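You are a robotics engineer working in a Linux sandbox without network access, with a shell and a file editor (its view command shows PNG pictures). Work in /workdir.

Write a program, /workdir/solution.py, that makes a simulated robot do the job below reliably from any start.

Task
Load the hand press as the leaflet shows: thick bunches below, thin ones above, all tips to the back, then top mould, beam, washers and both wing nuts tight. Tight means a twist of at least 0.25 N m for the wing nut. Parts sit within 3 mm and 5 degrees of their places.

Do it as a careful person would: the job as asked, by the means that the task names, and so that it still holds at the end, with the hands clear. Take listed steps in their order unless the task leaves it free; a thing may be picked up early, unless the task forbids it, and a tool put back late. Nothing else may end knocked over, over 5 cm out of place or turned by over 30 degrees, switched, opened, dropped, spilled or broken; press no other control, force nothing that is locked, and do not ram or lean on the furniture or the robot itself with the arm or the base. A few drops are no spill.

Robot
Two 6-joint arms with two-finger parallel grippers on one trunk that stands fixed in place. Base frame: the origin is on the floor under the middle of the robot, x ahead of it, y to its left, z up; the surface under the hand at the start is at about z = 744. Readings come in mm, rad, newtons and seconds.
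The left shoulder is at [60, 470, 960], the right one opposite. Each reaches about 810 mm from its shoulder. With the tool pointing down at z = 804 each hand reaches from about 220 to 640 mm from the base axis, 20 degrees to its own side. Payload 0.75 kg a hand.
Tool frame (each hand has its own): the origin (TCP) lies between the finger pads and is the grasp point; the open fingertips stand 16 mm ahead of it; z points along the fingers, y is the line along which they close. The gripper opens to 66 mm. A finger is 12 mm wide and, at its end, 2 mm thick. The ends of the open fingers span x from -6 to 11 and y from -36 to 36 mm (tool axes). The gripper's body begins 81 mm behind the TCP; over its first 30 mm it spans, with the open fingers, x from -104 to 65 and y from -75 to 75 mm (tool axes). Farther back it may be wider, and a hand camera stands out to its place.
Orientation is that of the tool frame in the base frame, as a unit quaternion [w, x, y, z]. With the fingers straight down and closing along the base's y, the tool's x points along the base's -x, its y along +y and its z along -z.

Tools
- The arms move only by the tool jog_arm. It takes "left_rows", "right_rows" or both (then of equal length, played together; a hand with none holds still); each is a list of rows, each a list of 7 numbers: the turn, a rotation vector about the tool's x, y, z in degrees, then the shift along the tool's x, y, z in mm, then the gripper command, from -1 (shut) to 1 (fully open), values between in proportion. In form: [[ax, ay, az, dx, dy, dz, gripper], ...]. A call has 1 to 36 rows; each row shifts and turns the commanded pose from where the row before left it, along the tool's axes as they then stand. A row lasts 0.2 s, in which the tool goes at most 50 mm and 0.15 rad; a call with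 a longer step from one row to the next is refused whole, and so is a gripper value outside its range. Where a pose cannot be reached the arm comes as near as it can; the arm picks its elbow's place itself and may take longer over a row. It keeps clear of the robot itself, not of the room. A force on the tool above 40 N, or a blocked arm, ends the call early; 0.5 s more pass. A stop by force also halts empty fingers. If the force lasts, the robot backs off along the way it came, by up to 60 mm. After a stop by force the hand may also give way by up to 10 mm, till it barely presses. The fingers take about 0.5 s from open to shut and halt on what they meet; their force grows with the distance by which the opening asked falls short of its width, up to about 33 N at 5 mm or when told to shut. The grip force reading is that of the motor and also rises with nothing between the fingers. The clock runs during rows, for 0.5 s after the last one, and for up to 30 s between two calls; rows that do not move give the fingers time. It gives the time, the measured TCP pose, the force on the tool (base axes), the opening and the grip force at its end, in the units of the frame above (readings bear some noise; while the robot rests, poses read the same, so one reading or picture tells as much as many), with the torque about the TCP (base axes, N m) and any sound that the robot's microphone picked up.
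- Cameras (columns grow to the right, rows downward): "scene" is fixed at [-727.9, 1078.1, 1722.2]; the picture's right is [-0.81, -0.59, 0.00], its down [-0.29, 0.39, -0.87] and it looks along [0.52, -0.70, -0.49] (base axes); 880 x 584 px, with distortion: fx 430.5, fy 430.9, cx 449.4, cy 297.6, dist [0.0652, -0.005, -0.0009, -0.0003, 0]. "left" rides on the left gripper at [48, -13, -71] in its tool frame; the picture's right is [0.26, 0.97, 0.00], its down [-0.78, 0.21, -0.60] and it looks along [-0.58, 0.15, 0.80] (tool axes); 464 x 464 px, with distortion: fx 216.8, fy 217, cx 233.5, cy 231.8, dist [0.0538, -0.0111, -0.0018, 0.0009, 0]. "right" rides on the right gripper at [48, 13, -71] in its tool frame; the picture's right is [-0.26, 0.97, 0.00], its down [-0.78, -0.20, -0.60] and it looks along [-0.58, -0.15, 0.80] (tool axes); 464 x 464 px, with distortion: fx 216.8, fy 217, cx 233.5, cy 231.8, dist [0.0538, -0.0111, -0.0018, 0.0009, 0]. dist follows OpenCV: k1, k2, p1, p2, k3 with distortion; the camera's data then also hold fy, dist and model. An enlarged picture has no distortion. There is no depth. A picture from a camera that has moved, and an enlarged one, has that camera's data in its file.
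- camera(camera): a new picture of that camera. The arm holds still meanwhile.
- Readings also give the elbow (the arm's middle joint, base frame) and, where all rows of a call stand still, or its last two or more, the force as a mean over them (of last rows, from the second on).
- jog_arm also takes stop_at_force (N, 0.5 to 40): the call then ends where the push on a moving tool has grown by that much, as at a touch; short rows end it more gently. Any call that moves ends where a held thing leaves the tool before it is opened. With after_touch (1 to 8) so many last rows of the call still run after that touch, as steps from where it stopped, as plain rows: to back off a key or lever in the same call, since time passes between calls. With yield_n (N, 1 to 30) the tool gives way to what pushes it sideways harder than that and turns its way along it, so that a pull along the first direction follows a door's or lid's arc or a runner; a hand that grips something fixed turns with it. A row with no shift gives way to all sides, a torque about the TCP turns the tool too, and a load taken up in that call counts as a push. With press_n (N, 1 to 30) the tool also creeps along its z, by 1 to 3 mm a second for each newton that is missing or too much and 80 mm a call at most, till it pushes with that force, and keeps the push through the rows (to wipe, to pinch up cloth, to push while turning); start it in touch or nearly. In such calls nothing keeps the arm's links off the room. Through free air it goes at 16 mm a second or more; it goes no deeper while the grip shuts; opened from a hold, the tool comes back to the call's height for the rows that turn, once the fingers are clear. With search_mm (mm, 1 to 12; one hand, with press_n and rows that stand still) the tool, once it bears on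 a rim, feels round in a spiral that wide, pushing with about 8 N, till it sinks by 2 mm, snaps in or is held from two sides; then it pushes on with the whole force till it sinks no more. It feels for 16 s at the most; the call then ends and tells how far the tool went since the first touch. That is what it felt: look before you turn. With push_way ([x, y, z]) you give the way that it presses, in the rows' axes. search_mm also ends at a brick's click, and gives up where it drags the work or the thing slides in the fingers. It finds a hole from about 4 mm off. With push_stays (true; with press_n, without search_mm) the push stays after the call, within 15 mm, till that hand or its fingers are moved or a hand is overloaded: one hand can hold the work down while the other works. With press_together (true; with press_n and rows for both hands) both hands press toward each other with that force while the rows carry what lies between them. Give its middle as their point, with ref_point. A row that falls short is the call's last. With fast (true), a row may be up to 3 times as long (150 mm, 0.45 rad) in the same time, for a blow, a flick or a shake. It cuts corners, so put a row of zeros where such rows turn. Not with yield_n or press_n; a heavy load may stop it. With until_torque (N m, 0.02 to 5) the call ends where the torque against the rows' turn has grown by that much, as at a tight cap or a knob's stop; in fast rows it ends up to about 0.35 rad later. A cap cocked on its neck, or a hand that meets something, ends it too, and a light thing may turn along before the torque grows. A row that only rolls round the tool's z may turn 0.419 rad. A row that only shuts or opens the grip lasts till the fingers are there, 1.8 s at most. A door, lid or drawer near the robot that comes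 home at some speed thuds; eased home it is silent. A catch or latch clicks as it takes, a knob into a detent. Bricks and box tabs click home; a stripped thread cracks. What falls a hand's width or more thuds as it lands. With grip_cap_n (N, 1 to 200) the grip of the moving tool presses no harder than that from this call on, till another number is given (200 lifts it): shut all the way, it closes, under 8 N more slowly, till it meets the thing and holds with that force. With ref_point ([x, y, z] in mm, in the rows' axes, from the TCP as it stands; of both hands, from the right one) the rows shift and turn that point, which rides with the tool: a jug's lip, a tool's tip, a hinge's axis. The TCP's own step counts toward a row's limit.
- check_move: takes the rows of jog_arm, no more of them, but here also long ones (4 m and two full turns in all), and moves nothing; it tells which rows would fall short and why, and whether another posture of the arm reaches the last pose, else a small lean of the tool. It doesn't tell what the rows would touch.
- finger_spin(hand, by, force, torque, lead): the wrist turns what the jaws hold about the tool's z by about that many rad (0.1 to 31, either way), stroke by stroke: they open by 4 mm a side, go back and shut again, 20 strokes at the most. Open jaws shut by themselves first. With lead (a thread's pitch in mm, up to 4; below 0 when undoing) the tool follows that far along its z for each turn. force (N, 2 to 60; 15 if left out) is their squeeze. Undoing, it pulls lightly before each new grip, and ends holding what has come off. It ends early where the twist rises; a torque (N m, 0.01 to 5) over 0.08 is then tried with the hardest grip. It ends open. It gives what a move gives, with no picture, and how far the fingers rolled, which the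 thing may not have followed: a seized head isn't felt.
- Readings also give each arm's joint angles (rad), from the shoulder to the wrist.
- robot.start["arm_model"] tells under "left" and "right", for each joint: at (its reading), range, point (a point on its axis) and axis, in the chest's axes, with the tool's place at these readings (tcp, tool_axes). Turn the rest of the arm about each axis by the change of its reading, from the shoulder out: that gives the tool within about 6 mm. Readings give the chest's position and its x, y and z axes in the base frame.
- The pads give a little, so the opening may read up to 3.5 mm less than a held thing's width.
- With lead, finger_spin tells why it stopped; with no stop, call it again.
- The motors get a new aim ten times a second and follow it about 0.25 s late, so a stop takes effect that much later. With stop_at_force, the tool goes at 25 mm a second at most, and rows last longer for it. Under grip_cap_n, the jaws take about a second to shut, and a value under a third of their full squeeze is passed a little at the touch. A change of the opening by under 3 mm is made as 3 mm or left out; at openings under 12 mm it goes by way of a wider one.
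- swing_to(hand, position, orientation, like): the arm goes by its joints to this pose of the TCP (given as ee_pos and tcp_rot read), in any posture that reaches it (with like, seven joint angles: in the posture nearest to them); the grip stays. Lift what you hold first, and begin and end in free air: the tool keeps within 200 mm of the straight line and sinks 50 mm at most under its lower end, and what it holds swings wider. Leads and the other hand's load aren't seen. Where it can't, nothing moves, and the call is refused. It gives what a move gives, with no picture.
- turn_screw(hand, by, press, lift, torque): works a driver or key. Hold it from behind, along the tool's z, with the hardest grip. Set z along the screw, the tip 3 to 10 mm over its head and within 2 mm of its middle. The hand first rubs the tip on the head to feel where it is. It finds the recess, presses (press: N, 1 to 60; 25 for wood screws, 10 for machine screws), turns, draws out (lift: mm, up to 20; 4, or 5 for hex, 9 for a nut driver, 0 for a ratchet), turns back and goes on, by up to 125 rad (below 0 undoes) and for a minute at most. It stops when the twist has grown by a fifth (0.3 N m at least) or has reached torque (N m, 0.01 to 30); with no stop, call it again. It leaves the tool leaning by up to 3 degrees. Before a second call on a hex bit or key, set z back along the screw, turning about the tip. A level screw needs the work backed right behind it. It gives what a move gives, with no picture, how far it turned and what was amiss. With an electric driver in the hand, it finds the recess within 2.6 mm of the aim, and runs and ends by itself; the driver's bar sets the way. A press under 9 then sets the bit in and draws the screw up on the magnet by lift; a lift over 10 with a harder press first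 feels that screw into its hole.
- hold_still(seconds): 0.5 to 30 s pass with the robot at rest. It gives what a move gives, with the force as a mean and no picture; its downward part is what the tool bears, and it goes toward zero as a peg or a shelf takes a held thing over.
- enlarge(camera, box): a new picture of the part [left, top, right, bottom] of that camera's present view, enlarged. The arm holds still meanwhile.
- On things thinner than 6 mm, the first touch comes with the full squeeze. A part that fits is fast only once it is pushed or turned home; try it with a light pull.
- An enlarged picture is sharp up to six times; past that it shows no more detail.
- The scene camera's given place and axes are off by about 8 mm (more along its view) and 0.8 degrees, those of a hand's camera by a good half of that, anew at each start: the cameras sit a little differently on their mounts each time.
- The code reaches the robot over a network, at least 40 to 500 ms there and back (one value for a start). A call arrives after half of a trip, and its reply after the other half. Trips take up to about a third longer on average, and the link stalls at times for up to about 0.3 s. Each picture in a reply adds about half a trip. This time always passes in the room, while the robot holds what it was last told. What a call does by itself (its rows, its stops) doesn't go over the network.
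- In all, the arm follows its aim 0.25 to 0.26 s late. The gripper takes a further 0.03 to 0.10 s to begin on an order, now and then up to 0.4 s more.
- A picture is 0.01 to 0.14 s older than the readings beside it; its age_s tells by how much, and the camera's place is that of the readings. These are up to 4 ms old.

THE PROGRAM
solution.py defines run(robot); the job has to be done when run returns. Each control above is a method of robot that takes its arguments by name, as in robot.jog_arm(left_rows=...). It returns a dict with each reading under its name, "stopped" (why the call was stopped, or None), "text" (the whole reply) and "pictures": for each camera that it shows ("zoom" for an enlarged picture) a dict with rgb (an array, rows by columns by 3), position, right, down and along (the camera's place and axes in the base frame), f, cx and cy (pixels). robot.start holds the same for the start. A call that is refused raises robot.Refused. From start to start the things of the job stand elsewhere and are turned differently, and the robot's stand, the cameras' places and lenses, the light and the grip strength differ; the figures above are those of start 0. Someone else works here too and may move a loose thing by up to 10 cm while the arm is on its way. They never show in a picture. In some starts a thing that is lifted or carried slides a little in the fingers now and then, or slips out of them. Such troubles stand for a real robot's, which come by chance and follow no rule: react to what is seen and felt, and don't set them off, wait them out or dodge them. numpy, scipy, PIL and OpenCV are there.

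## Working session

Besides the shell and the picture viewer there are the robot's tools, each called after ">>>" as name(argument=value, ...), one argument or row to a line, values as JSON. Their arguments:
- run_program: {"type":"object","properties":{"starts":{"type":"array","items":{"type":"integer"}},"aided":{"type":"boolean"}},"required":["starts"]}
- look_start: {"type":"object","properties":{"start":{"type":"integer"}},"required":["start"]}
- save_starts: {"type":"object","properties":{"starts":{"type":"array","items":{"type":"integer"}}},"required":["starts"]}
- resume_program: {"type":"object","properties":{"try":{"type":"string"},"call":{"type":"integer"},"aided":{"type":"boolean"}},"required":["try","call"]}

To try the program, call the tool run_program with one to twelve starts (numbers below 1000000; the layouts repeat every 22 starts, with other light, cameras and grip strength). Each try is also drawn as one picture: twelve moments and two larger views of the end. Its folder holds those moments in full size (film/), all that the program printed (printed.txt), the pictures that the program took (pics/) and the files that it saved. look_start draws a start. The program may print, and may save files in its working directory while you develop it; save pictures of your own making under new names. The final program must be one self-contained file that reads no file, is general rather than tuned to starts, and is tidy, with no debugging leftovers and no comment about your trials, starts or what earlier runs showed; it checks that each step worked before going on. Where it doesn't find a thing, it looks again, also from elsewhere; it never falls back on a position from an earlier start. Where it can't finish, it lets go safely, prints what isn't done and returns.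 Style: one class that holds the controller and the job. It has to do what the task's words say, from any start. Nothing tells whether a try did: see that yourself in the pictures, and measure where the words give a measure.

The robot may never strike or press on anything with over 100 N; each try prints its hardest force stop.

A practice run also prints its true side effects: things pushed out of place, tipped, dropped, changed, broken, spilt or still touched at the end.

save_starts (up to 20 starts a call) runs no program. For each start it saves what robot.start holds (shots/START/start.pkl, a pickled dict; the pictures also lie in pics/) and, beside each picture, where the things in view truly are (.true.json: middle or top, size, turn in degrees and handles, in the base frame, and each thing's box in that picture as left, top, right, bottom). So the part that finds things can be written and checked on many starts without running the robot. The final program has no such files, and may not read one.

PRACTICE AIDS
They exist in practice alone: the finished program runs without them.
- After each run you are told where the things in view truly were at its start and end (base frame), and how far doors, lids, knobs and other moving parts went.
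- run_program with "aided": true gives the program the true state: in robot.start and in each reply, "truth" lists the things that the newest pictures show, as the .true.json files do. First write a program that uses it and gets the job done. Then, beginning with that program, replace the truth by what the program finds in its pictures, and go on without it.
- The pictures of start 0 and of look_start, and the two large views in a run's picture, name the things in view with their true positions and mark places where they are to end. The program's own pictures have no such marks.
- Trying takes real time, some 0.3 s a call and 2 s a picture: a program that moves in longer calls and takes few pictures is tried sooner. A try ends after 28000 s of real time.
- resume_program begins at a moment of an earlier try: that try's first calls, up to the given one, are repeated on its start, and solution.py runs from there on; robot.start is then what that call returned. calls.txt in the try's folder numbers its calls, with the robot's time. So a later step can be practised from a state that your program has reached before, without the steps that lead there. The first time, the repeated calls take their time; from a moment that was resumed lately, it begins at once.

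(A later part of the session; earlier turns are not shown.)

```bash
cd /workdir/dev && cat parts/00_head.py parts/05_util.py parts/07_shapes.py
```

```text
"""Loads a cigar hand press with two camera-guided arms.

Lengths are in mm and angles in rad. A pose is a 4 x 4 matrix in the base frame.
"""
from itertools import product
from types import SimpleNamespace as Record

import cv2
import numpy as np
from scipy.linalg import block_diag
from scipy.sparse import coo_matrix
from scipy.sparse.csgraph import connected_components
from scipy.spatial import ConvexHull
from scipy.spatial.transform import Rotation

HANDS = ("left", "right")
SIDE = {"left": 1, "right": -1}
OTHER = {"left": "right", "right": "left"}
X, Y, Z = np.eye(3)
DOWN = np.diag([-1.0, 1.0, -1.0])

# The arm: link lengths, and each joint's stiffness, sag per mm of lever, and friction band.
JOINTS = [0, 1, 3, 4, 5, 6]
UPPER_ARM = np.array([59.55, 0.0, 300.0])
FOREARM = 300.0
WRIST = 199.744
STIFFNESS = 1e3 * np.array([43, 265, 227, 78, 37, 10.4])
SAG = 1e-5 * np.array([0, 4.3, 3.1, 9, 2.7, 0])
SLACK = 1e-3 * np.array([1.8, 2.0, 6.8, 1.7, 2.7, 1.7])
OPEN = 66.0
PICTURE = 464

# What is calibrated for each arm, with its likely size: joint offsets (6), the camera's shift
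# and turn on its mount (6), and the shift and tilt of the arm's base (5).
ARM_SPREAD = np.array([0.02, 0.01, 0.01, 0.06, 0.03, 0.05] + [4.0] * 3 + [0.008] * 3
                      + [4.0] * 3 + [0.005] * 2)
VIEW_SPREAD = np.array([0.3] * 3 + [0.001] * 3)

ROUGH = (6, 6, 8, 0.005, 0.005, 0.03)

# The press and its parts, in their own axes: x from rod to rod, y to the back, z up from the foot.
FLAT = ("middle mould", "press", "top mould", "beam", "leaflet", "board", "rack")
BUNCHES = ("thick bunch", "thin bunch")
TINTED = (*BUNCHES, "wing nut")
USUAL_TABLE = 740.0
ROD_X = (-131.0, 131.0)
ROD_TOP = 130.0
RIB_X = (-85.0, 0.0, 85.0)
GROOVE_X = 35.0 * (np.arange(6) - 2.5)

# Where the left hand looks round from; the right hand mirrors it. Place, heading, lean and roll.
SURVEY = [(430, 170, 1000, -25, 40, 165), (400, 200, 985, -30, 15, 95), (330, 330, 1000, -20, 0, 20),
          (380, 470, 985, 0, 15, -70), (480, 520, 1000, 0, 36, -165), (620, 450, 975, -10, 55, -150),
          (470, 330, 975, -70, 65, -160), (330, 380, 990, 40, 50, -120), (330, 400, 1000, -20, 30, 135),
          (540, 330, 1000, -10, 50, 160)]

# Detours to try: how far to rise at the start and at the end, and how far to fold the arm between.
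ROUTES = [(0, 0, 0), (50, 0, 0), (0, 50, 0), (50, 50, 0), (120, 30, 0), (30, 120, 0), (110, 110, 0),
          (180, 60, 0), (60, 180, 0), (50, 50, 0.3), (180, 180, 0), (120, 120, 0.3), (200, 200, 0.4)]


def rot_x(a):
    c, s = np.cos(a), np.sin(a)
    return np.array([[1, 0, 0], [0, c, -s], [0, s, c]])


def rot_y(a):
    c, s = np.cos(a), np.sin(a)
    return np.array([[c, 0, s], [0, 1, 0], [-s, 0, c]])


def rot_z(a):
    c, s = np.cos(a), np.sin(a)
    return np.array([[c, -s, 0], [s, c, 0], [0, 0, 1]])


def rot(vector):
    """The rotation matrix of a rotation vector."""
    return cv2.Rodrigues(np.array(vector, float))[0]


def rotvec(matrix):
    return Rotation.from_matrix(matrix[:3, :3]).as_rotvec()


def frame(position=(0, 0, 0), rotation=np.eye(3)):
    pose = np.eye(4)
    pose[:3, :3] = rotation
    pose[:3, 3] = position
    return pose


def inverse(pose):
    return frame(-pose[:3, 3] @ pose[:3, :3], pose[:3, :3].T)


def apply(pose, points):
    return np.asarray(points, float) @ pose[:3, :3].T + pose[:3, 3]


def moved(pose, shift=(0, 0, 0), turn=(0, 0, 0)):
    """The pose shifted, and turned about its own origin, both in base axes."""
    return frame(pose[:3, 3] + shift, rot(turn) @ pose[:3, :3])


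def gap(start, goal):
    """The shift and the turn that `moved` needs to get from one pose to another."""
    return np.r_[goal[:3, 3] - start[:3, 3], rotvec(goal[:3, :3] @ start[:3, :3].T)]


def blend(start, goal, share):
    step = gap(start, goal) * share
    return moved(start, step[:3], step[3:])


def norm(vectors):
    return np.linalg.norm(vectors, axis=-1)


def unit(vectors):
    vectors = np.asarray(vectors, float)
    return vectors / (norm(vectors)[..., None] + 1e-12)


def skew(vectors):
    """The cross-product matrix of each vector."""
    return np.cross(np.eye(3), np.asarray(vectors)[..., None, :])


def lever(arm):
    """Carries a small shift and turn about one point over to a point that lies `arm` from it."""
    return np.block([[np.eye(3), -skew(arm)], [np.zeros((3, 3)), np.eye(3)]])


def wrap(angle, period=2 * np.pi):
    return (angle + period / 2) % period - period / 2


def heading(vector):
    return np.arctan2(vector[1], vector[0])


def level(pose, height):
    """The pose set flat at a height."""
    return frame([*pose[:2, 3], height], rot_z(heading(pose[:3, 0])))


def totals(index, values, count=None):
    """The sum of the values that share each index."""
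    sums = np.zeros((count or index.max() + 1, *values.shape[1:]))
    np.add.at(sums, index, values)
    return sums


def sample(image, pixels, mode=cv2.INTER_LINEAR):
    return cv2.remap(image, np.asarray(pixels, np.float32), None, mode)


def pointing(bearing, lean, roll):
    """The tool pointing down, leaned out towards a bearing, and rolled about itself."""
    return rot_z(bearing) @ rot_y(-lean) @ DOWN @ rot_z(roll)


# A thing's edges are samples, each a row of: point, tangent, the wall that hangs from the edge,
# and a radius (for the outline of a round body, whose point lies on its axis).

def polygon(corners, height, wall, spacing=10.0):
    """The edges of a level face. Counter-clockwise for a solid, clockwise for a hollow."""
    corners, rows = np.array(corners, float), []
    for a, b in zip(corners, np.roll(corners, -1, 0)):
        count = max(1, int(norm(b - a) / spacing))
        rows += [[*(a + (b - a) * (k + 1) / (count + 1)), height, *unit(b - a), 0, 0, 0, -wall, 0]
                 for k in range(count)]
    return np.array(rows)


def rectangle(x, half_x, half_y, height, wall):
    return polygon([[x - half_x, -half_y], [x + half_x, -half_y], [x + half_x, half_y],
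                    [x - half_x, half_y]], height, wall)


def circle(x, radius, height, wall, count=12):
    """The rim of a level disc or, with a negative radius, of a hole."""
    return np.array([[x + abs(radius) * np.cos(a), radius * np.sin(a), height, -np.sin(a),
                      np.sign(radius) * np.cos(a), 0, 0, 0, -wall, 0]
                     for a in np.arange(count) * 2 * np.pi / count])


def flanks(x, heights, radii):
    """Both outlines of an upright round body."""
    radii = np.broadcast_to(radii, len(heights))
    return np.array([[x, 0, z, 0, 0, side, 0, 0, 0, r] for z, r in zip(heights, radii)
                     for side in (1, -1)])


def eared_board(ear, height):
    half = np.array([[-111, -75], [111, -75], [111, -20], [ear, -20], [ear, 20], [111, 20]])
    return polygon([*half, *-half], height, height)


def holes(height):
    return np.vstack([circle(x, -5.5, height, height) for x in ROD_X])


def grooves(half, height):
    return np.vstack([polygon([[x - half, -66], [x - half, 43], [x - 0.86 * half, 52], [x - 3, 66],
                               [x + 3, 66], [x + 0.86 * half, 52], [x + half, 43], [x + half, -66]],
                              height, 12) for x in GROOVE_X])


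def wings():
    """The outlines of both faces of a wing nut's wings."""
    upright = rot_x(np.pi / 2)
    right, left = np.array(WING), np.array(WING[::-1]) * [-1, 1]
    face = np.vstack([polygon(corners, 1.9, 3.8, 2.5) for corners in (right, left)])
    face = face[np.abs(face[:, 0]) > 11]
    return np.vstack([face @ block_diag(*[turn.T] * 3, 1) for turn in (upright, rot_z(np.pi) @ upright)])


def solid(corners):
    """A convex solid: its corners and the planes of its faces."""
    corners = np.array(corners, float)
    planes = np.unique(ConvexHull(corners).equations.round(5), axis=0)
    return Record(corners=corners, planes=planes)


def placed(solids, pose):
    back = inverse(pose)
    return [Record(corners=apply(pose, s.corners), planes=s.planes @ back) for s in solids]


def distance(body, points):
    """How far points lie outside a solid; a little less than that near its edges."""
    return (points @ body.planes[:, :3].T + body.planes[:, 3]).max(-1)


def block(low, high):
    return solid(list(product(*zip(low, high))))


def box(x, half_x, half_y, top):
    return block((x - half_x, -half_y, 0), (x + half_x, half_y, top))


def lathe(x, profile, count=12):
    """An upright round solid, from its heights and radii."""
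    return solid([[x + r * np.cos(a), r * np.sin(a), z] for z, r in profile
                  for a in np.arange(count) * 2 * np.pi / count])


def skin(solids, spacing):
    """Points that cover the faces of some solids."""
    points = []
    for body in solids:
        points.append(body.corners)
        for triangle in body.corners[ConvexHull(body.corners).simplices]:
            count = int(2 * norm(np.ptp(triangle, axis=0)) / spacing) + 1
            shares = [(i, j, count - i - j) for i in range(count + 1) for j in range(count + 1 - i)]
            points.append(np.array(shares) @ triangle / count)
    points = np.vstack(points)
    return points[np.unique(points // spacing, axis=0, return_index=True)[1]]


# The gripper in the tool's frame: the finger on the +y side when shut, and the body behind it.
FINGER = solid([[x, y, z] for z, xs, ys in [(16, (-1, 10), (0, 2.5)), (-55, (-22, 24), (7, 28)),
                                            (-75, (-26, 24), (9, 34))] for x in xs for y in ys])
PALM = [block((-22, -75, -112), (22, 75, -81)), block((-104, -22, -135), (-22, 22, -88)),
        block((22, -28, -112), (65, 28, -78)), block((-35, -38, -235), (35, 38, -112))]
FINGER_SKIN = np.vstack([skin([FINGER], 9), *(p for p in skin([FINGER], 3) if p[2] > 2)])
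PALM_SKIN = np.vstack([skin(PALM[:3], 14), skin(PALM[3:], 30)])
PAD = np.array([(x, 0, 16 - back) for back in np.arange(0, 45, 0.5) for x in np.arange(-15, 20, 0.5)
                if -1 - 0.3 * back <= x <= 10 + 0.2 * back])
FOREARM_SOLID = block((-40, -40, -40), (40, 40, FOREARM))
PLATFORM = block((-200, -612, 745), (172, 612, 848))


def pinches(yaws, low, face, width, wide, place=(0, 0), cost=0.0):
    """Holds at every lean, as poses of the tool in a thing's frame.

    The fingers close across `place`, along y turned by each yaw, from `wide` to `width`. They
    reach down to the height `low` and touch the thing between the two heights of `face`.
    """
    holds = []
    for lean in np.radians(np.arange(-63, 64, 7)):
        turn = rot_y(-lean) @ DOWN
        pad = PAD @ turn.T
        rise = low - pad[:, 2].min()
        touch = pad[(pad[:, 2] + rise >= face[0]) & (pad[:, 2] + rise <= face[1])]
        holds += [Record(pose=frame((*place, 0), rot_z(yaw)) @ frame((-touch[:, 0].mean(), 0, rise), turn),
                         width=width, wide=wide, cost=cost + lean ** 2) for yaw in np.radians(yaws)]
    return holds


def turns(axis, degrees):
    return [frame(rotation=rot(axis * angle)) for angle in np.radians(degrees)]


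def shape(edges, solids, spacing=9.0, holds=(), twins=(np.eye(4),), tint=None, **more):
    """A kind of thing. `twins` are the turns that leave it looking the same."""
    holds = [hold for hold in holds
             if min(distance(body, apply(hold.pose, PALM_SKIN)).min() for body in solids) > 5]
    return Record(edges=np.vstack(edges), solids=solids, skin=skin(solids, spacing), holds=holds,
                  twins=twins, tint=tint, **more)


def bunch(radius, tint):
    """A bunch about its middle, with its tip towards +y."""
    heights, laid = np.r_[-60:38:6, 40:64:2.5], rot_x(-np.pi / 2)
    profile = np.array([(-65, 1), (34, 1), (42, 0.92), (50, 0.75), (58, 0.5), (65, 0.2)]) * (1, radius)
    edges = np.vstack([flanks(0, heights, np.interp(heights, *zip(*profile))),
                       circle(0, -radius, -65, -100, 24), circle(0, 0.2 * radius, 65, 10, 8)])
    holds = [hold for y in (0, -18, 18) for hold in
             pinches((90, -90), -4.5, (-1, 1), 2 * radius, 2 * radius + 8, (0, y), abs(y) / 18)]
    return shape([edges @ block_diag(*[laid.T] * 3, 1)], placed([lathe(0, profile)], frame(rotation=laid)),
                 5, holds, turns(Y, np.arange(0, 360, 10)), radius=radius, weight=0.2, squeeze=6, tint=tint, spot=(radius, 63),
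                 rests=[moved(turn, radius * Z) for turn in turns(Z, (0, 180))], loose=(4, 4, 7, 0.07, 0.07, 0.06))


MAT, PALE, ORANGE = (75, 73, 71), (230, 218, 180), (220, 175, 125)
BROWN, RED, GREEN, WHITE = (130, 88, 68), (175, 60, 58), (58, 90, 72), (215, 212, 208)
WING = [(9, 2), (16, 4.2), (25, 14.5), (24.8, 20), (21.5, 24), (15.5, 23.3), (8, 12)]
SHAPES = {
    "leaflet": shape(
        [rectangle(0, 218, 155, 0, 1) @ block_diag(*[rot_x(-np.pi / 3)] * 3, 1) + np.r_[0, 17.5, 134, [0] * 7]],
        [solid([[x, y, z] for x in (-218, 218) for y, z in ((-60, 0), (95, 270), (160, 0))])], 40,
        patches=[(0, 218, 60, WHITE)]),
    "rack": shape([rectangle(0, 109, 70, 8, 8)],
                  [box(0, 109, 70, 8), *(block((-106, y - 4, 0), (106, y + 4, 15)) for y in (-34, 34))], 20,
                  patches=[(0, 109, 70, PALE)]),
    "board": shape([rectangle(0, 125, 30, 8, 8)], [box(0, 125, 30, 8)], 20, patches=[(0, 125, 30, PALE)]),
    "press": shape(
        [rectangle(0, 111, 75, 36, 24), grooves(10.75, 36),
         *(flanks(x, np.arange(40, 126, 5), 5) for x in ROD_X)],
        [box(0, 162, 85, 12), box(0, 111, 75, 36), *(lathe(x, [(0, 5), (ROD_TOP, 5)]) for x in ROD_X)],
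        patches=[(0, 162, 85, GREEN), (0, 111, 75, PALE)]),
    "middle mould": shape(
        [eared_board(172, 26), holes(26), grooves(8.7, 26)], [box(0, 111, 75, 26), box(0, 172, 20, 26)],
        holds=pinches((90, -90), 21, (22, 26), 17.2, 32), patches=[(0, 172, 20, ORANGE), (0, 111, 75, ORANGE)], weight=5.0, squeeze=200),
    "top mould": shape(
        [eared_board(150, 18), holes(18), *(rectangle(x, 12.7, 67.5, 34, 16) for x in RIB_X)],
        [box(0, 111, 75, 18), box(0, 150, 20, 18), *(box(x, 12.7, 67.5, 34) for x in RIB_X)],
        holds=pinches((90, -90), 20, (20, 34), 25.5, 42), patches=[(0, 150, 20, PALE), (0, 111, 75, PALE), *((x, 12.7, 67.5, BROWN) for x in RIB_X)],
        weight=5.0, squeeze=200),
    "beam": shape(
        [rectangle(0, 150, 19, 20, 20), holes(20)], [box(0, 150, 19, 20)],
        holds=[hold for x in (0, -15, 15, -30, 30) for hold in pinches([0], 3, (0, 20), 38, 54, (x, 0), abs(x) / 10)],
        twins=turns(Z, (0, 180)), patches=[(0, 150, 19, RED)], weight=3.0, squeeze=200),
    "washer": shape(
        [circle(0, 15, 2, 2, 32), circle(0, -5.3, 2, 2, 16)], [lathe(0, [(0, 15), (2, 15)], 16)], 4,
        holds=pinches([0], -3, (0, 2), 30, 40), twins=turns(Z, np.arange(0, 360, 10)), weight=0.1, squeeze=200,
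        tint=(-2.5, -2.5, 7), spot=(15, 15), rests=[np.eye(4)], loose=(4, 4, 9, 0.03, 0.03, 0.001)),
    "wing nut": shape(
        [wings(), circle(0, 8.5, 12, 12, 20), circle(0, -5, 12, 12, 16), circle(0, -10.5, 0, -12, 20),
         circle(0, 5, 0, -12, 16), flanks(0, [2, 4, 6, 8, 10], [10.2, 9.8, 9.5, 9.2, 8.8])],
        [lathe(0, [(0, 10.5), (12, 8.5)], 16),
         *(solid([[side * x, y, z] for x, z in WING for y in (-2, 2)]) for side in (1, -1))], 4,
        holds=pinches([0], 2.5, (2, 12), 20, 34) + pinches([90], 11, (14.5, 20), 50, 62),
        twins=turns(Z, (0, 180)), weight=0.3, squeeze=200, tint=(0, 2, -2), spot=(12, 12),
        rests=turns(Z, range(0, 180, 20)) + [turn @ frame((0, 8, 10.5), rot_x(1.93)) for turn in turns(Z, range(0, 360, 30))],
        loose=(4, 4, 4, 0.2, 0.2, 0.15)),
    "thick bunch": bunch(10.0, (5, -5, 0)),
    "thin bunch": bunch(8.0, (0, 3.5, -3.5)),
}
```

```bash
cd /workdir/dev && cat parts/10_arm.py parts/20_view.py parts/30_calib.py
```

```text
class Trouble(Exception):
    """A step did not work."""


class Thing:
    """Something on the table. `screens` are the solids that may hide it from a camera."""

    def __init__(self, kind, pose):
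        self.kind, self.shape, self.pose, self.screens = kind, SHAPES[kind], pose, []


class PressLoader:
    """The controller for both arms and the job of loading the press."""

    def __init__(self, robot):
        self.robot = robot
        self.reading = dict(robot.start)
        self.arms = {}
        for hand in HANDS:
            model = robot.start["arm_model"][hand]
            shoulder = np.round(np.add(model["point"][1], robot.start["chest position"]))
            arm = Record(shoulder=shoulder, limits=np.array(model["range"])[JOINTS],
                         error=np.zeros(len(ARM_SPREAD)), load=0.0,
                         grip=OPEN, held=None)
            self.arms[hand] = arm
            arm.q = self.read_joints(hand)
            tool = self.chain(hand, arm.q)[0]
            arm.command = frame(tool[:3, 3] + 9 * Z, DOWN)
            camera = self.stated_pose(robot.start["pictures"][hand])
            arm.mount = inverse(tool) @ camera
            arm.lens = self.optics(robot.start["pictures"][hand])
        self.table = USUAL_TABLE
        self.things = []

    # ------------------------------------------------------------------ kinematics

    def chain(self, hand, q):
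        """The tool's pose as the motors see it, and a point and the axis of each joint."""
        sign, shoulder = -SIDE[hand], self.arms[hand].shoulder
        waist = rot_z(sign * q[0])
        elbow = shoulder + waist @ rot_y(q[1]) @ UPPER_ARM
        forearm = waist @ rot_y(q[1] + q[2]) @ rot_z(sign * q[3])
        wrist = elbow + FOREARM * forearm[:, 2]
        tool = forearm @ rot_y(q[4]) @ rot_z(sign * q[5])
        points = np.array([shoulder, shoulder, elbow, wrist, wrist, wrist])
        axes = np.array([sign * Z, waist[:, 1], waist[:, 1], sign * forearm[:, 2], forearm[:, 1],
                         sign * tool[:, 2]])
        return frame(wrist + WRIST * tool[:, 2], tool), points, axes

    def base_error(self, hand, error):
        shoulder, tilt = self.arms[hand].shoulder, rot([error[15], error[16], 0])
        return frame(shoulder + error[12:15] - tilt @ shoulder, tilt)

    def tool_at(self, hand, q, error=None):
        """Where the tool truly is at these joint readings."""
        error = self.arms[hand].error if error is None else error
        return self.base_error(hand, error) @ self.chain(hand, q + error[:6])[0]

    def tool(self, hand):
        return self.tool_at(hand, self.arms[hand].q)

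    def mount(self, hand, error=None):
        """The hand camera's true pose in the tool's frame."""
        error = self.arms[hand].error if error is None else error
        return moved(self.arms[hand].mount, error[6:9], error[9:12])

    def solve(self, hand, pose, flex=1):
        """The joint readings that truly put the tool at a pose, or None if it is out of reach.

        The sign of `flex` says which way the wrist is to be bent.
        """
        arm, sign = self.arms[hand], -SIDE[hand]
        pose = inverse(self.base_error(hand, arm.error)) @ pose
        wrist = pose[:3, 3] - WRIST * pose[:3, 2] - arm.shoulder
        upper, crank = np.hypot(UPPER_ARM[0], UPPER_ARM[2]), np.arctan2(UPPER_ARM[0], UPPER_ARM[2])
        cosine = (wrist @ wrist - upper ** 2 - FOREARM ** 2) / (2 * upper * FOREARM)
        if abs(cosine) > 0.997:
            return None
        bend, waist = np.arccos(cosine), heading(wrist)
        lean = (np.arctan2(np.hypot(wrist[0], wrist[1]), wrist[2])
                - np.arctan2(FOREARM * np.sin(bend), upper + FOREARM * cosine))
        m = (rot_z(waist) @ rot_y(lean + bend)).T @ pose[:3, :3]
        q = np.array([sign * waist, lean - crank, bend + crank, sign * heading(flex * m[:, 2]),
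                      np.sign(flex) * np.arccos(min(1.0, m[2, 2])),
                      sign * heading(flex * m[2] * [-1, 1, 0])]) - arm.error[:6]
        within = np.all(q > arm.limits[:, 0] + 0.08) and np.all(q < arm.limits[:, 1] - 0.08)
        return q if within and q[4] * np.sign(flex) > 0.15 else None

    def read_joints(self, hand):
        """The joint angles, sharpened by the finer readings of the tool's and the elbow's places."""
        q = np.array(self.reading[hand + "_joint angles"])[JOINTS]
        pose, points, axes = self.chain(hand, q)
        turn = Rotation.from_quat(np.roll(self.reading[hand + "_tcp_rot"], -1)).as_matrix()
        elbow = np.cross(axes, points[2] - points).T * [1, 1, 0, 0, 0, 0]
        slopes = np.vstack([np.cross(axes, pose[:3, 3] - points).T, axes.T, elbow, np.eye(6)])
        misses = np.r_[gap(pose, frame(self.reading[hand + "_ee_pos"], turn)),
                       self.reading[hand + "_elbow"] - points[2], np.zeros(6)]
        noise = np.repeat([0.05, 0.0007, 0.05, 0.0006, 0.0006], 3)
        return q + np.linalg.lstsq(slopes / noise[:, None], misses / noise, rcond=None)[0]

    # ------------------------------------------------------------------ motion

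    def call(self, name, **arguments):
        reply = getattr(self.robot, name)(**arguments)
        if "left_ee_pos" in reply:
            self.reading = reply
            for hand in HANDS:
                self.arms[hand].q = self.read_joints(hand)
        return reply

    def opening(self, hand):
        return self.reading[hand + "_opening"]

    def rows(self, hand, aims):
        """The jog rows that take a hand's commanded pose through these joint angles."""
        arm, rows = self.arms[hand], []
        for aim in aims:
            step = inverse(arm.command) @ self.chain(hand, aim)[0]
            turn, shift = np.degrees(rotvec(step)).round(1), step[:3, 3].round(1)
            arm.command = arm.command @ frame(shift, rot(np.radians(turn)))
            rows.append(np.r_[turn, shift, 2 * arm.grip / OPEN - 1].tolist())
        return rows

    def drive(self, aims, **options):
        """Plays joint aims, a row each, on one or both hands."""
        for first in range(0, max(map(len, aims.values())), 36):
            rows = {hand + "_rows": self.rows(hand, aims[hand][first:first + 36]) for hand in aims}
            reply = self.call("jog_arm", **rows, **options)
            if reply["stopped"] or "out of reach" in reply["text"]:
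                for hand in aims:
                    arm = self.arms[hand]
                    arm.command = self.chain(hand, self.aim(hand, arm.q, 0))[0]
                raise Trouble(reply["stopped"] or "the arm fell short")

    def aim(self, hand, q, way):
        """The aim that brings the joints to q against the arm's weight, its load and its friction."""
        arm = self.arms[hand]
        tool, points, axes = self.chain(hand, q)
        sag = (SAG * np.cross(axes, apply(tool, -100 * Z) - points)[:, 2]
               + arm.load / STIFFNESS * np.cross(axes, tool[:3, 3] - points)[:, 2])
        return q + sag + way * (SLACK + np.abs(sag) * [0, 0.52, 0, 0, 0, 0])

    def follow(self, paths, free=True, rest=0, **options):
        """Follows joint paths. In free air, what is missed at the end corrects later aims."""
        aims, ways = {}, {}
        for hand, path in paths.items():
            ways[hand] = self.friction_ways(self.arms[hand].q, path)
            aims[hand] = [self.aim(hand, q, way) for q, way in zip(path, ways[hand])]
            aims[hand] += aims[hand][-1:] * rest
        self.drive(aims, **options)
        for hand, path in paths.items():
            arm, aim = self.arms[hand], aims[hand][-1]
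            if free and np.abs(path[-1] - arm.q).max() < 0.2:
                miss = 0.6 * np.abs(ways[hand][-1]) * np.clip(path[-1] - arm.q, -0.03, 0.03)
                arm.command = arm.command @ inverse(self.chain(hand, aim)[0]) @ self.chain(hand, aim - miss)[0]

    @staticmethod
    def friction_ways(start, path, width=0.0015):
        """For each step and joint, the side (-1 to 1) from which the joint is being dragged."""
        way, ways = np.zeros(6), []
        for step in np.diff([start, *path], axis=0):
            way = np.clip(way + step / width, -1, 1)
            ways.append(way)
        return np.array(ways)

    def joint_line(self, hand, start, goal, count=None):
        """A straight path in joint space, in steps that fit into jog rows."""
        return list(np.linspace(start, goal, (count or self.row_count(hand, start, goal)) + 1)[1:])

    def row_count(self, hand, start, goal):
        poses = [self.chain(hand, q)[0] for q in np.linspace(start, goal, 7)]
        steps = np.array([gap(a, b) for a, b in zip(poses, poses[1:])])
        return int(6 * max(norm(steps[:, :3]).max() / 26, norm(steps[:, 3:]).max() / 0.1)) + 1


    def straight(self, hand, start, goal, step=25.0):
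        """A straight path of the tool from joint angles to a pose, or None if it leaves the reach."""
        begin, path = self.tool_at(hand, start), [start]
        way = gap(begin, goal)
        count = int(max(norm(way[:3]) / step, norm(way[3:]) / 0.08)) + 1
        for share in np.arange(1, count + 1) / count:
            q = self.solve(hand, blend(begin, goal, share), start[4])
                return None
            path.append(q)
        return path[1:]

    def glide(self, hand, goal, step=25.0, **options):
        path = self.straight(hand, self.arms[hand].q, goal, step)
        if path is None:
            raise Trouble("a pose is out of reach")
        self.follow({hand: path}, **options)

    def settle(self, hand, goal, across=1.0, height=1.5, tries=6):
        """Brings the tool to a pose and corrects it till it is that near."""
        for _ in range(tries):
            miss = gap(self.tool(hand), goal)
            if norm(miss[:2]) < across and abs(miss[2]) < height and norm(miss[3:]) < 0.02:
                return
            self.glide(hand, goal, 12, rest=1)

    def set_grip(self, hand, opening, rows=3, **options):
        self.arms[hand].grip = opening
        still = [0.0] * 6 + [2 * opening / OPEN - 1]
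        self.call("jog_arm", **{hand + "_rows": [still] * rows}, **options)

    # ------------------------------------------------------------------ pictures

    @staticmethod
    def stated_pose(picture):
        axes = np.column_stack([picture["right"], picture["down"], picture["along"]])
        return frame(picture["position"], Rotation.from_matrix(axes).as_matrix())

    @staticmethod
    def optics(picture):
        return Record(focal=np.array([picture["f"], picture.get("fy", picture["f"])]),
                      centre=np.array([picture["cx"], picture["cy"]]) - 0.5,
                      dist=np.array(picture.get("dist", np.zeros(5)), float))

    def make_view(self, hand, picture):
        """A picture together with the joint readings and the true camera pose that go with it."""
        arm = self.arms[hand]
        pose, points, axes = self.chain(hand, arm.q)
        slopes = np.vstack([np.cross(axes, pose[:3, 3] - points).T, 200 * axes.T])
        drift = gap(pose, self.stated_pose(picture) @ inverse(arm.mount)) * np.repeat([1, 200], 3)
        q = arm.q + np.linalg.solve(slopes.T @ slopes + 900 * np.eye(6), slopes.T @ drift)
        view = Record(hand=hand, q=q, rgb=np.ascontiguousarray(picture["rgb"], np.uint8),
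                      opening=self.opening(hand), pose=self.tool_at(hand, q) @ self.mount(hand),
                      blockers=self.arm_solids(OTHER[hand]), **vars(self.optics(picture)))
        return self.prepare(view)

    def prepare(self, view):
        view.blur = max(1.0, np.sqrt(view.focal[0] / 400))
        view.light = cv2.GaussianBlur((view.rgb / np.float32(255)) ** 2, (0, 0), 0.8 * view.blur)
        view.free, view.play = self.past_fingers(view), np.zeros(6)
        return view

    def look(self, hand):
        return self.make_view(hand, self.call("camera", camera=hand)["pictures"][hand])


    def lens(self, hand):
        """A hand's camera as it stands now, without a picture."""
        return Record(**vars(self.arms[hand].lens), pose=self.tool(hand) @ self.mount(hand))

    def zoom(self, hand, points):
        """An enlarged picture that just holds these points."""
        pixels = self.project(self.lens(hand), points)
        low, high = pixels.min(0), pixels.max(0)
        size = max((high - low).max(), PICTURE / 6)
        if size > 0.8 * PICTURE:
            return self.look(hand)
        corner = np.clip((low + high - size) / 2, 0, PICTURE - size)
        reply = self.call("enlarge", camera=hand, box=[int(v) for v in (*corner, *(corner + size))])
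        return self.make_view(hand, reply["pictures"]["zoom"])

    @staticmethod
    def project(view, points):
        """The pixels at which points show. Those behind the camera land far outside."""
        local = (np.asarray(points, float) - view.pose[:3, 3]) @ view.pose[:3, :3]
        flat = local[..., :2] / np.maximum(local[..., 2:], 0.05 * norm(local)[..., None] + 1e-6)
        return PressLoader.distort(view, flat) * view.focal + view.centre

    @staticmethod
    def distort(view, flat):
        k1, k2, p1, p2, _ = view.dist
        x, y = np.moveaxis(np.clip(flat, -1.5, 1.5), -1, 0)
        r2 = np.minimum(x * x + y * y, 2.5)
        return flat * (1 + k1 * r2 + k2 * r2 * r2)[..., None] + np.stack(
            [2 * p1 * x * y + p2 * (r2 + 2 * x * x), 2 * p2 * x * y + p1 * (r2 + 2 * y * y)], -1)

    def undistort(self, view, pixels):
        flat = seen = (np.asarray(pixels, float) - view.centre) / view.focal
        for _ in range(6):
            flat = flat + seen - self.distort(view, flat)
        return flat

    def rays(self, view, pixels):
        flat = self.undistort(view, pixels)
        return unit(flat @ view.pose[:3, :2].T + view.pose[:3, 2])

    def on_level(self, view, pixels, height):
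        """Where the rays through these pixels meet a level plane."""
        rays, eye = self.rays(view, pixels), view.pose[:3, 3]
        return eye + rays * (height - eye[2]) / np.minimum(rays[..., 2:], -0.05)

    def outline(self, view, points):
        """The outline of a convex solid in a view."""
        return cv2.convexHull(np.round(self.project(view, points)).astype(np.int32))

    def past_fingers(self, view):
        """The mask of the pixels that the hand's own fingers leave free."""
        free = np.ones(view.rgb.shape[:2], np.uint8)
        for finger in self.hand_solids(view.pose @ inverse(self.mount(view.hand)), view.opening)[:2]:
            cv2.fillConvexPoly(free, self.outline(view, finger.corners), 0)
        return cv2.erode(free, np.ones((9, 9), np.uint8), iterations=round(view.blur ** 2),
                         borderValue=0)

    # ------------------------------------------------------------------ calibration

    def camera_slopes(self, view):
        """How a view's camera shifts and turns with each calibrated value of its arm."""
        tool, points, axes = self.chain(view.hand, view.q + self.arms[view.hand].error[:6])
        eye, slopes = view.pose[:3, 3], np.zeros((6, len(ARM_SPREAD)))
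        slopes[:, :6] = np.vstack([np.cross(axes, eye - points).T, axes.T])
        slopes[:, 6:12] = block_diag(tool[:3, :3], tool[:3, :3])
        slopes[:5, 12:] = np.eye(5)
        slopes[:3, 15:] = np.cross([X, Y], eye - points[0]).T
        return slopes

    def features(self, view):
        free = cv2.erode(view.free, np.ones((15, 15), np.uint8))
        finder = cv2.SIFT_create(1500, 3, 0.012, 10, 1.6, cv2.CV_32F, True)
        spots, looks = finder.detectAndCompute(cv2.cvtColor(view.rgb, cv2.COLOR_RGB2GRAY), free)
        pixels = np.array([spot.pt for spot in spots]).reshape(-1, 2)
        looks = np.zeros((0, 128), np.float32) if looks is None else looks
        return Record(flat=self.undistort(view, pixels), rays=self.rays(view, pixels),
                      looks=np.sqrt(looks / looks.sum(1)[:, None]), eye=view.pose[:3, 3],
                      size=np.array([spot.size for spot in spots]))

    @staticmethod
    def match(a, b):
        """The indices of the features that two views have in common."""
        none = np.zeros((2, 0), int)
        if min(len(a.looks), len(b.looks)) < 15:
            return none
        likeness = a.looks @ b.looks.T
        own, mate = np.arange(len(likeness)), likeness.argmax(1)
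        best, mutual = likeness[own, mate], likeness.argmax(0)[mate] == own
        likeness[own, mate] = 0
        skewed = np.abs(np.cross(a.rays, b.rays[mate]) @ unit(a.eye - b.eye))
        own = own[mutual & (1 - best < 0.62 * (1 - likeness.max(1))) & (skewed < 0.14)]
        if len(own) < 14:
            return none
        agree = cv2.findEssentialMat(a.flat[own], b.flat[mate[own]], np.eye(3), cv2.RANSAC,
                                     0.99, 0.005)[1]
        if agree is None or agree.sum() < 12:
            return none
        own = own[agree.ravel() > 0]
        return np.array([own, mate[own]])

    def sightings(self, views):
        """Features seen from three or more places, and first guesses of where they are."""
        found = [self.features(view) for view in views]
        first = np.cumsum([0] + [len(f.flat) for f in found])
        pairs = np.hstack([self.match(a, b) + [[first[i]], [first[j]]]
                           for i, a in enumerate(found) for j, b in enumerate(found[:i])])
        links = coo_matrix((np.ones(pairs.shape[1]), pairs), shape=(first[-1], first[-1]))
        track = connected_components(links, directed=False)[1]
        kept = np.bincount(track)[track] >= 3
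        flat, rays, size = (np.concatenate([getattr(f, name) for f in found])[kept]
                            for name in ("flat", "rays", "size"))
        seen = Record(view=np.repeat(np.arange(len(views)), np.diff(first))[kept], flat=flat,
                      point=np.unique(track[kept], return_inverse=True)[1],
                      weight=1 / (1 + (size / 6) ** 2))
        eyes = np.array([f.eye for f in found])[seen.view]
        guess = eyes + rays * np.clip(-300 / np.minimum(rays[:, 2:], -0.01), 100, 900)
        across = np.eye(3) - rays[:, :, None] * rays[:, None]
        seen.places = np.linalg.solve(
            totals(seen.point, across + 0.02 * np.eye(3)),
            totals(seen.point, across @ eyes[..., None] + 0.02 * guess[..., None]))[..., 0]
        return seen

    @staticmethod
    def feature_terms(seen, views, scale):
        """The normal equations that the sightings give for the poses of all cameras."""
        poses, focal = np.array([view.pose for view in views])[seen.view], views[0].focal[0]
        turned, offsets = poses[:, :3, :3].swapaxes(1, 2), seen.places[seen.point] - poses[:, :3, 3]
        local = (turned @ offsets[..., None])[..., 0]
        depth = np.maximum(local[:, 2:], 30)
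        flat = local[:, :2] / depth
        seen.miss = focal * (seen.flat - flat)
        weight = 10 * seen.weight * (local[:, 2] > 30) / (1 + (norm(seen.miss) / scale) ** 2) ** 2
        by_point = focal / depth[..., None] * (turned[:, :2] - flat[..., None] * turned[:, 2:])
        terms = np.concatenate([by_point, -by_point, by_point @ skew(offsets), seen.miss[..., None]], 2)
        terms = weight[:, None, None] * terms.swapaxes(1, 2) @ terms
        of_point, of_view = totals(seen.point, terms), totals(seen.view, terms, len(views))
        mixed = np.zeros((len(views), len(of_point), 6, 3))
        np.add.at(mixed, (seen.view, seen.point), terms[:, 3:9, :3])
        ease = np.linalg.inv(of_point[:, :3, :3] + 1e-4 * np.eye(3))
        seen.drag, mixed = (m.swapaxes(1, 2).reshape(6 * len(views), -1) for m in (mixed @ ease, mixed))
        seen.places += (ease @ of_point[:, :3, 9:])[..., 0]
        return (block_diag(*of_view[:, 3:9, 3:9]) - seen.drag @ mixed.T,
                of_view[:, 3:9, 9].ravel() - seen.drag @ of_point[:, :3, 9].ravel())

    def calibrate(self, views, seen, scales, things=()):
        """Adjusts both arms' errors till all views agree and the given things lie on one level."""
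        size, count = len(ARM_SPREAD), 6 * len(views)
        spread = np.r_[ARM_SPREAD, ARM_SPREAD, np.tile(VIEW_SPREAD, len(views)),
                       np.full(3 * len(things) + 1, 100)]
        for scale in scales:
            state = np.concatenate([*(self.arms[hand].error for hand in HANDS),
                                    *(view.play for view in views), np.zeros(3 * len(things) + 1)])
            cameras = np.eye(count, len(state), 2 * size)
            cameras[:, :2 * size] = np.vstack([
                np.kron(np.eye(2)[HANDS.index(view.hand)], self.camera_slopes(view)) for view in views])
            stiff, pull = self.feature_terms(seen, views, scale)
            stiff = cameras.T @ stiff @ cameras + np.diag(spread ** -2)
            pull = cameras.T @ pull - state / spread ** 2
            slides = np.zeros((len(things), 6, len(state)))
            for k, (thing, slide) in enumerate(zip(things, slides)):
                slide[[2, 0, 1, 5], [-1, -3 * k - 2, -3 * k - 3, -3 * k - 4]] = 1
                for view, camera in zip(views, np.split(cameras, len(views))):
                    terms = self.edge_terms(view, thing, thing.pose, 1)
                    link = slide - lever(thing.pose[:3, 3] - view.pose[:3, 3]) @ camera
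                    stiff, pull = stiff + link.T @ terms.stiff @ link, pull + link.T @ terms.pull
            step = np.linalg.solve(stiff, pull)
            seen.places -= (cameras @ step @ seen.drag).reshape(-1, 3)
            state += step
            self.table += step[-1]
            self.arms["left"].error, self.arms["right"].error = state[:size], state[size:2 * size]
            for thing, slide in zip(things, slides):
                thing.pose = moved(thing.pose, *np.split(slide @ step, 2))
            for view, view.play in zip(views, state[2 * size:][:count].reshape(-1, 6)):
                view.pose = moved(self.tool_at(view.hand, view.q) @ self.mount(view.hand),
                                  *np.split(view.play, 2))
        self.cov = np.linalg.inv(stiff)  #DBG
```

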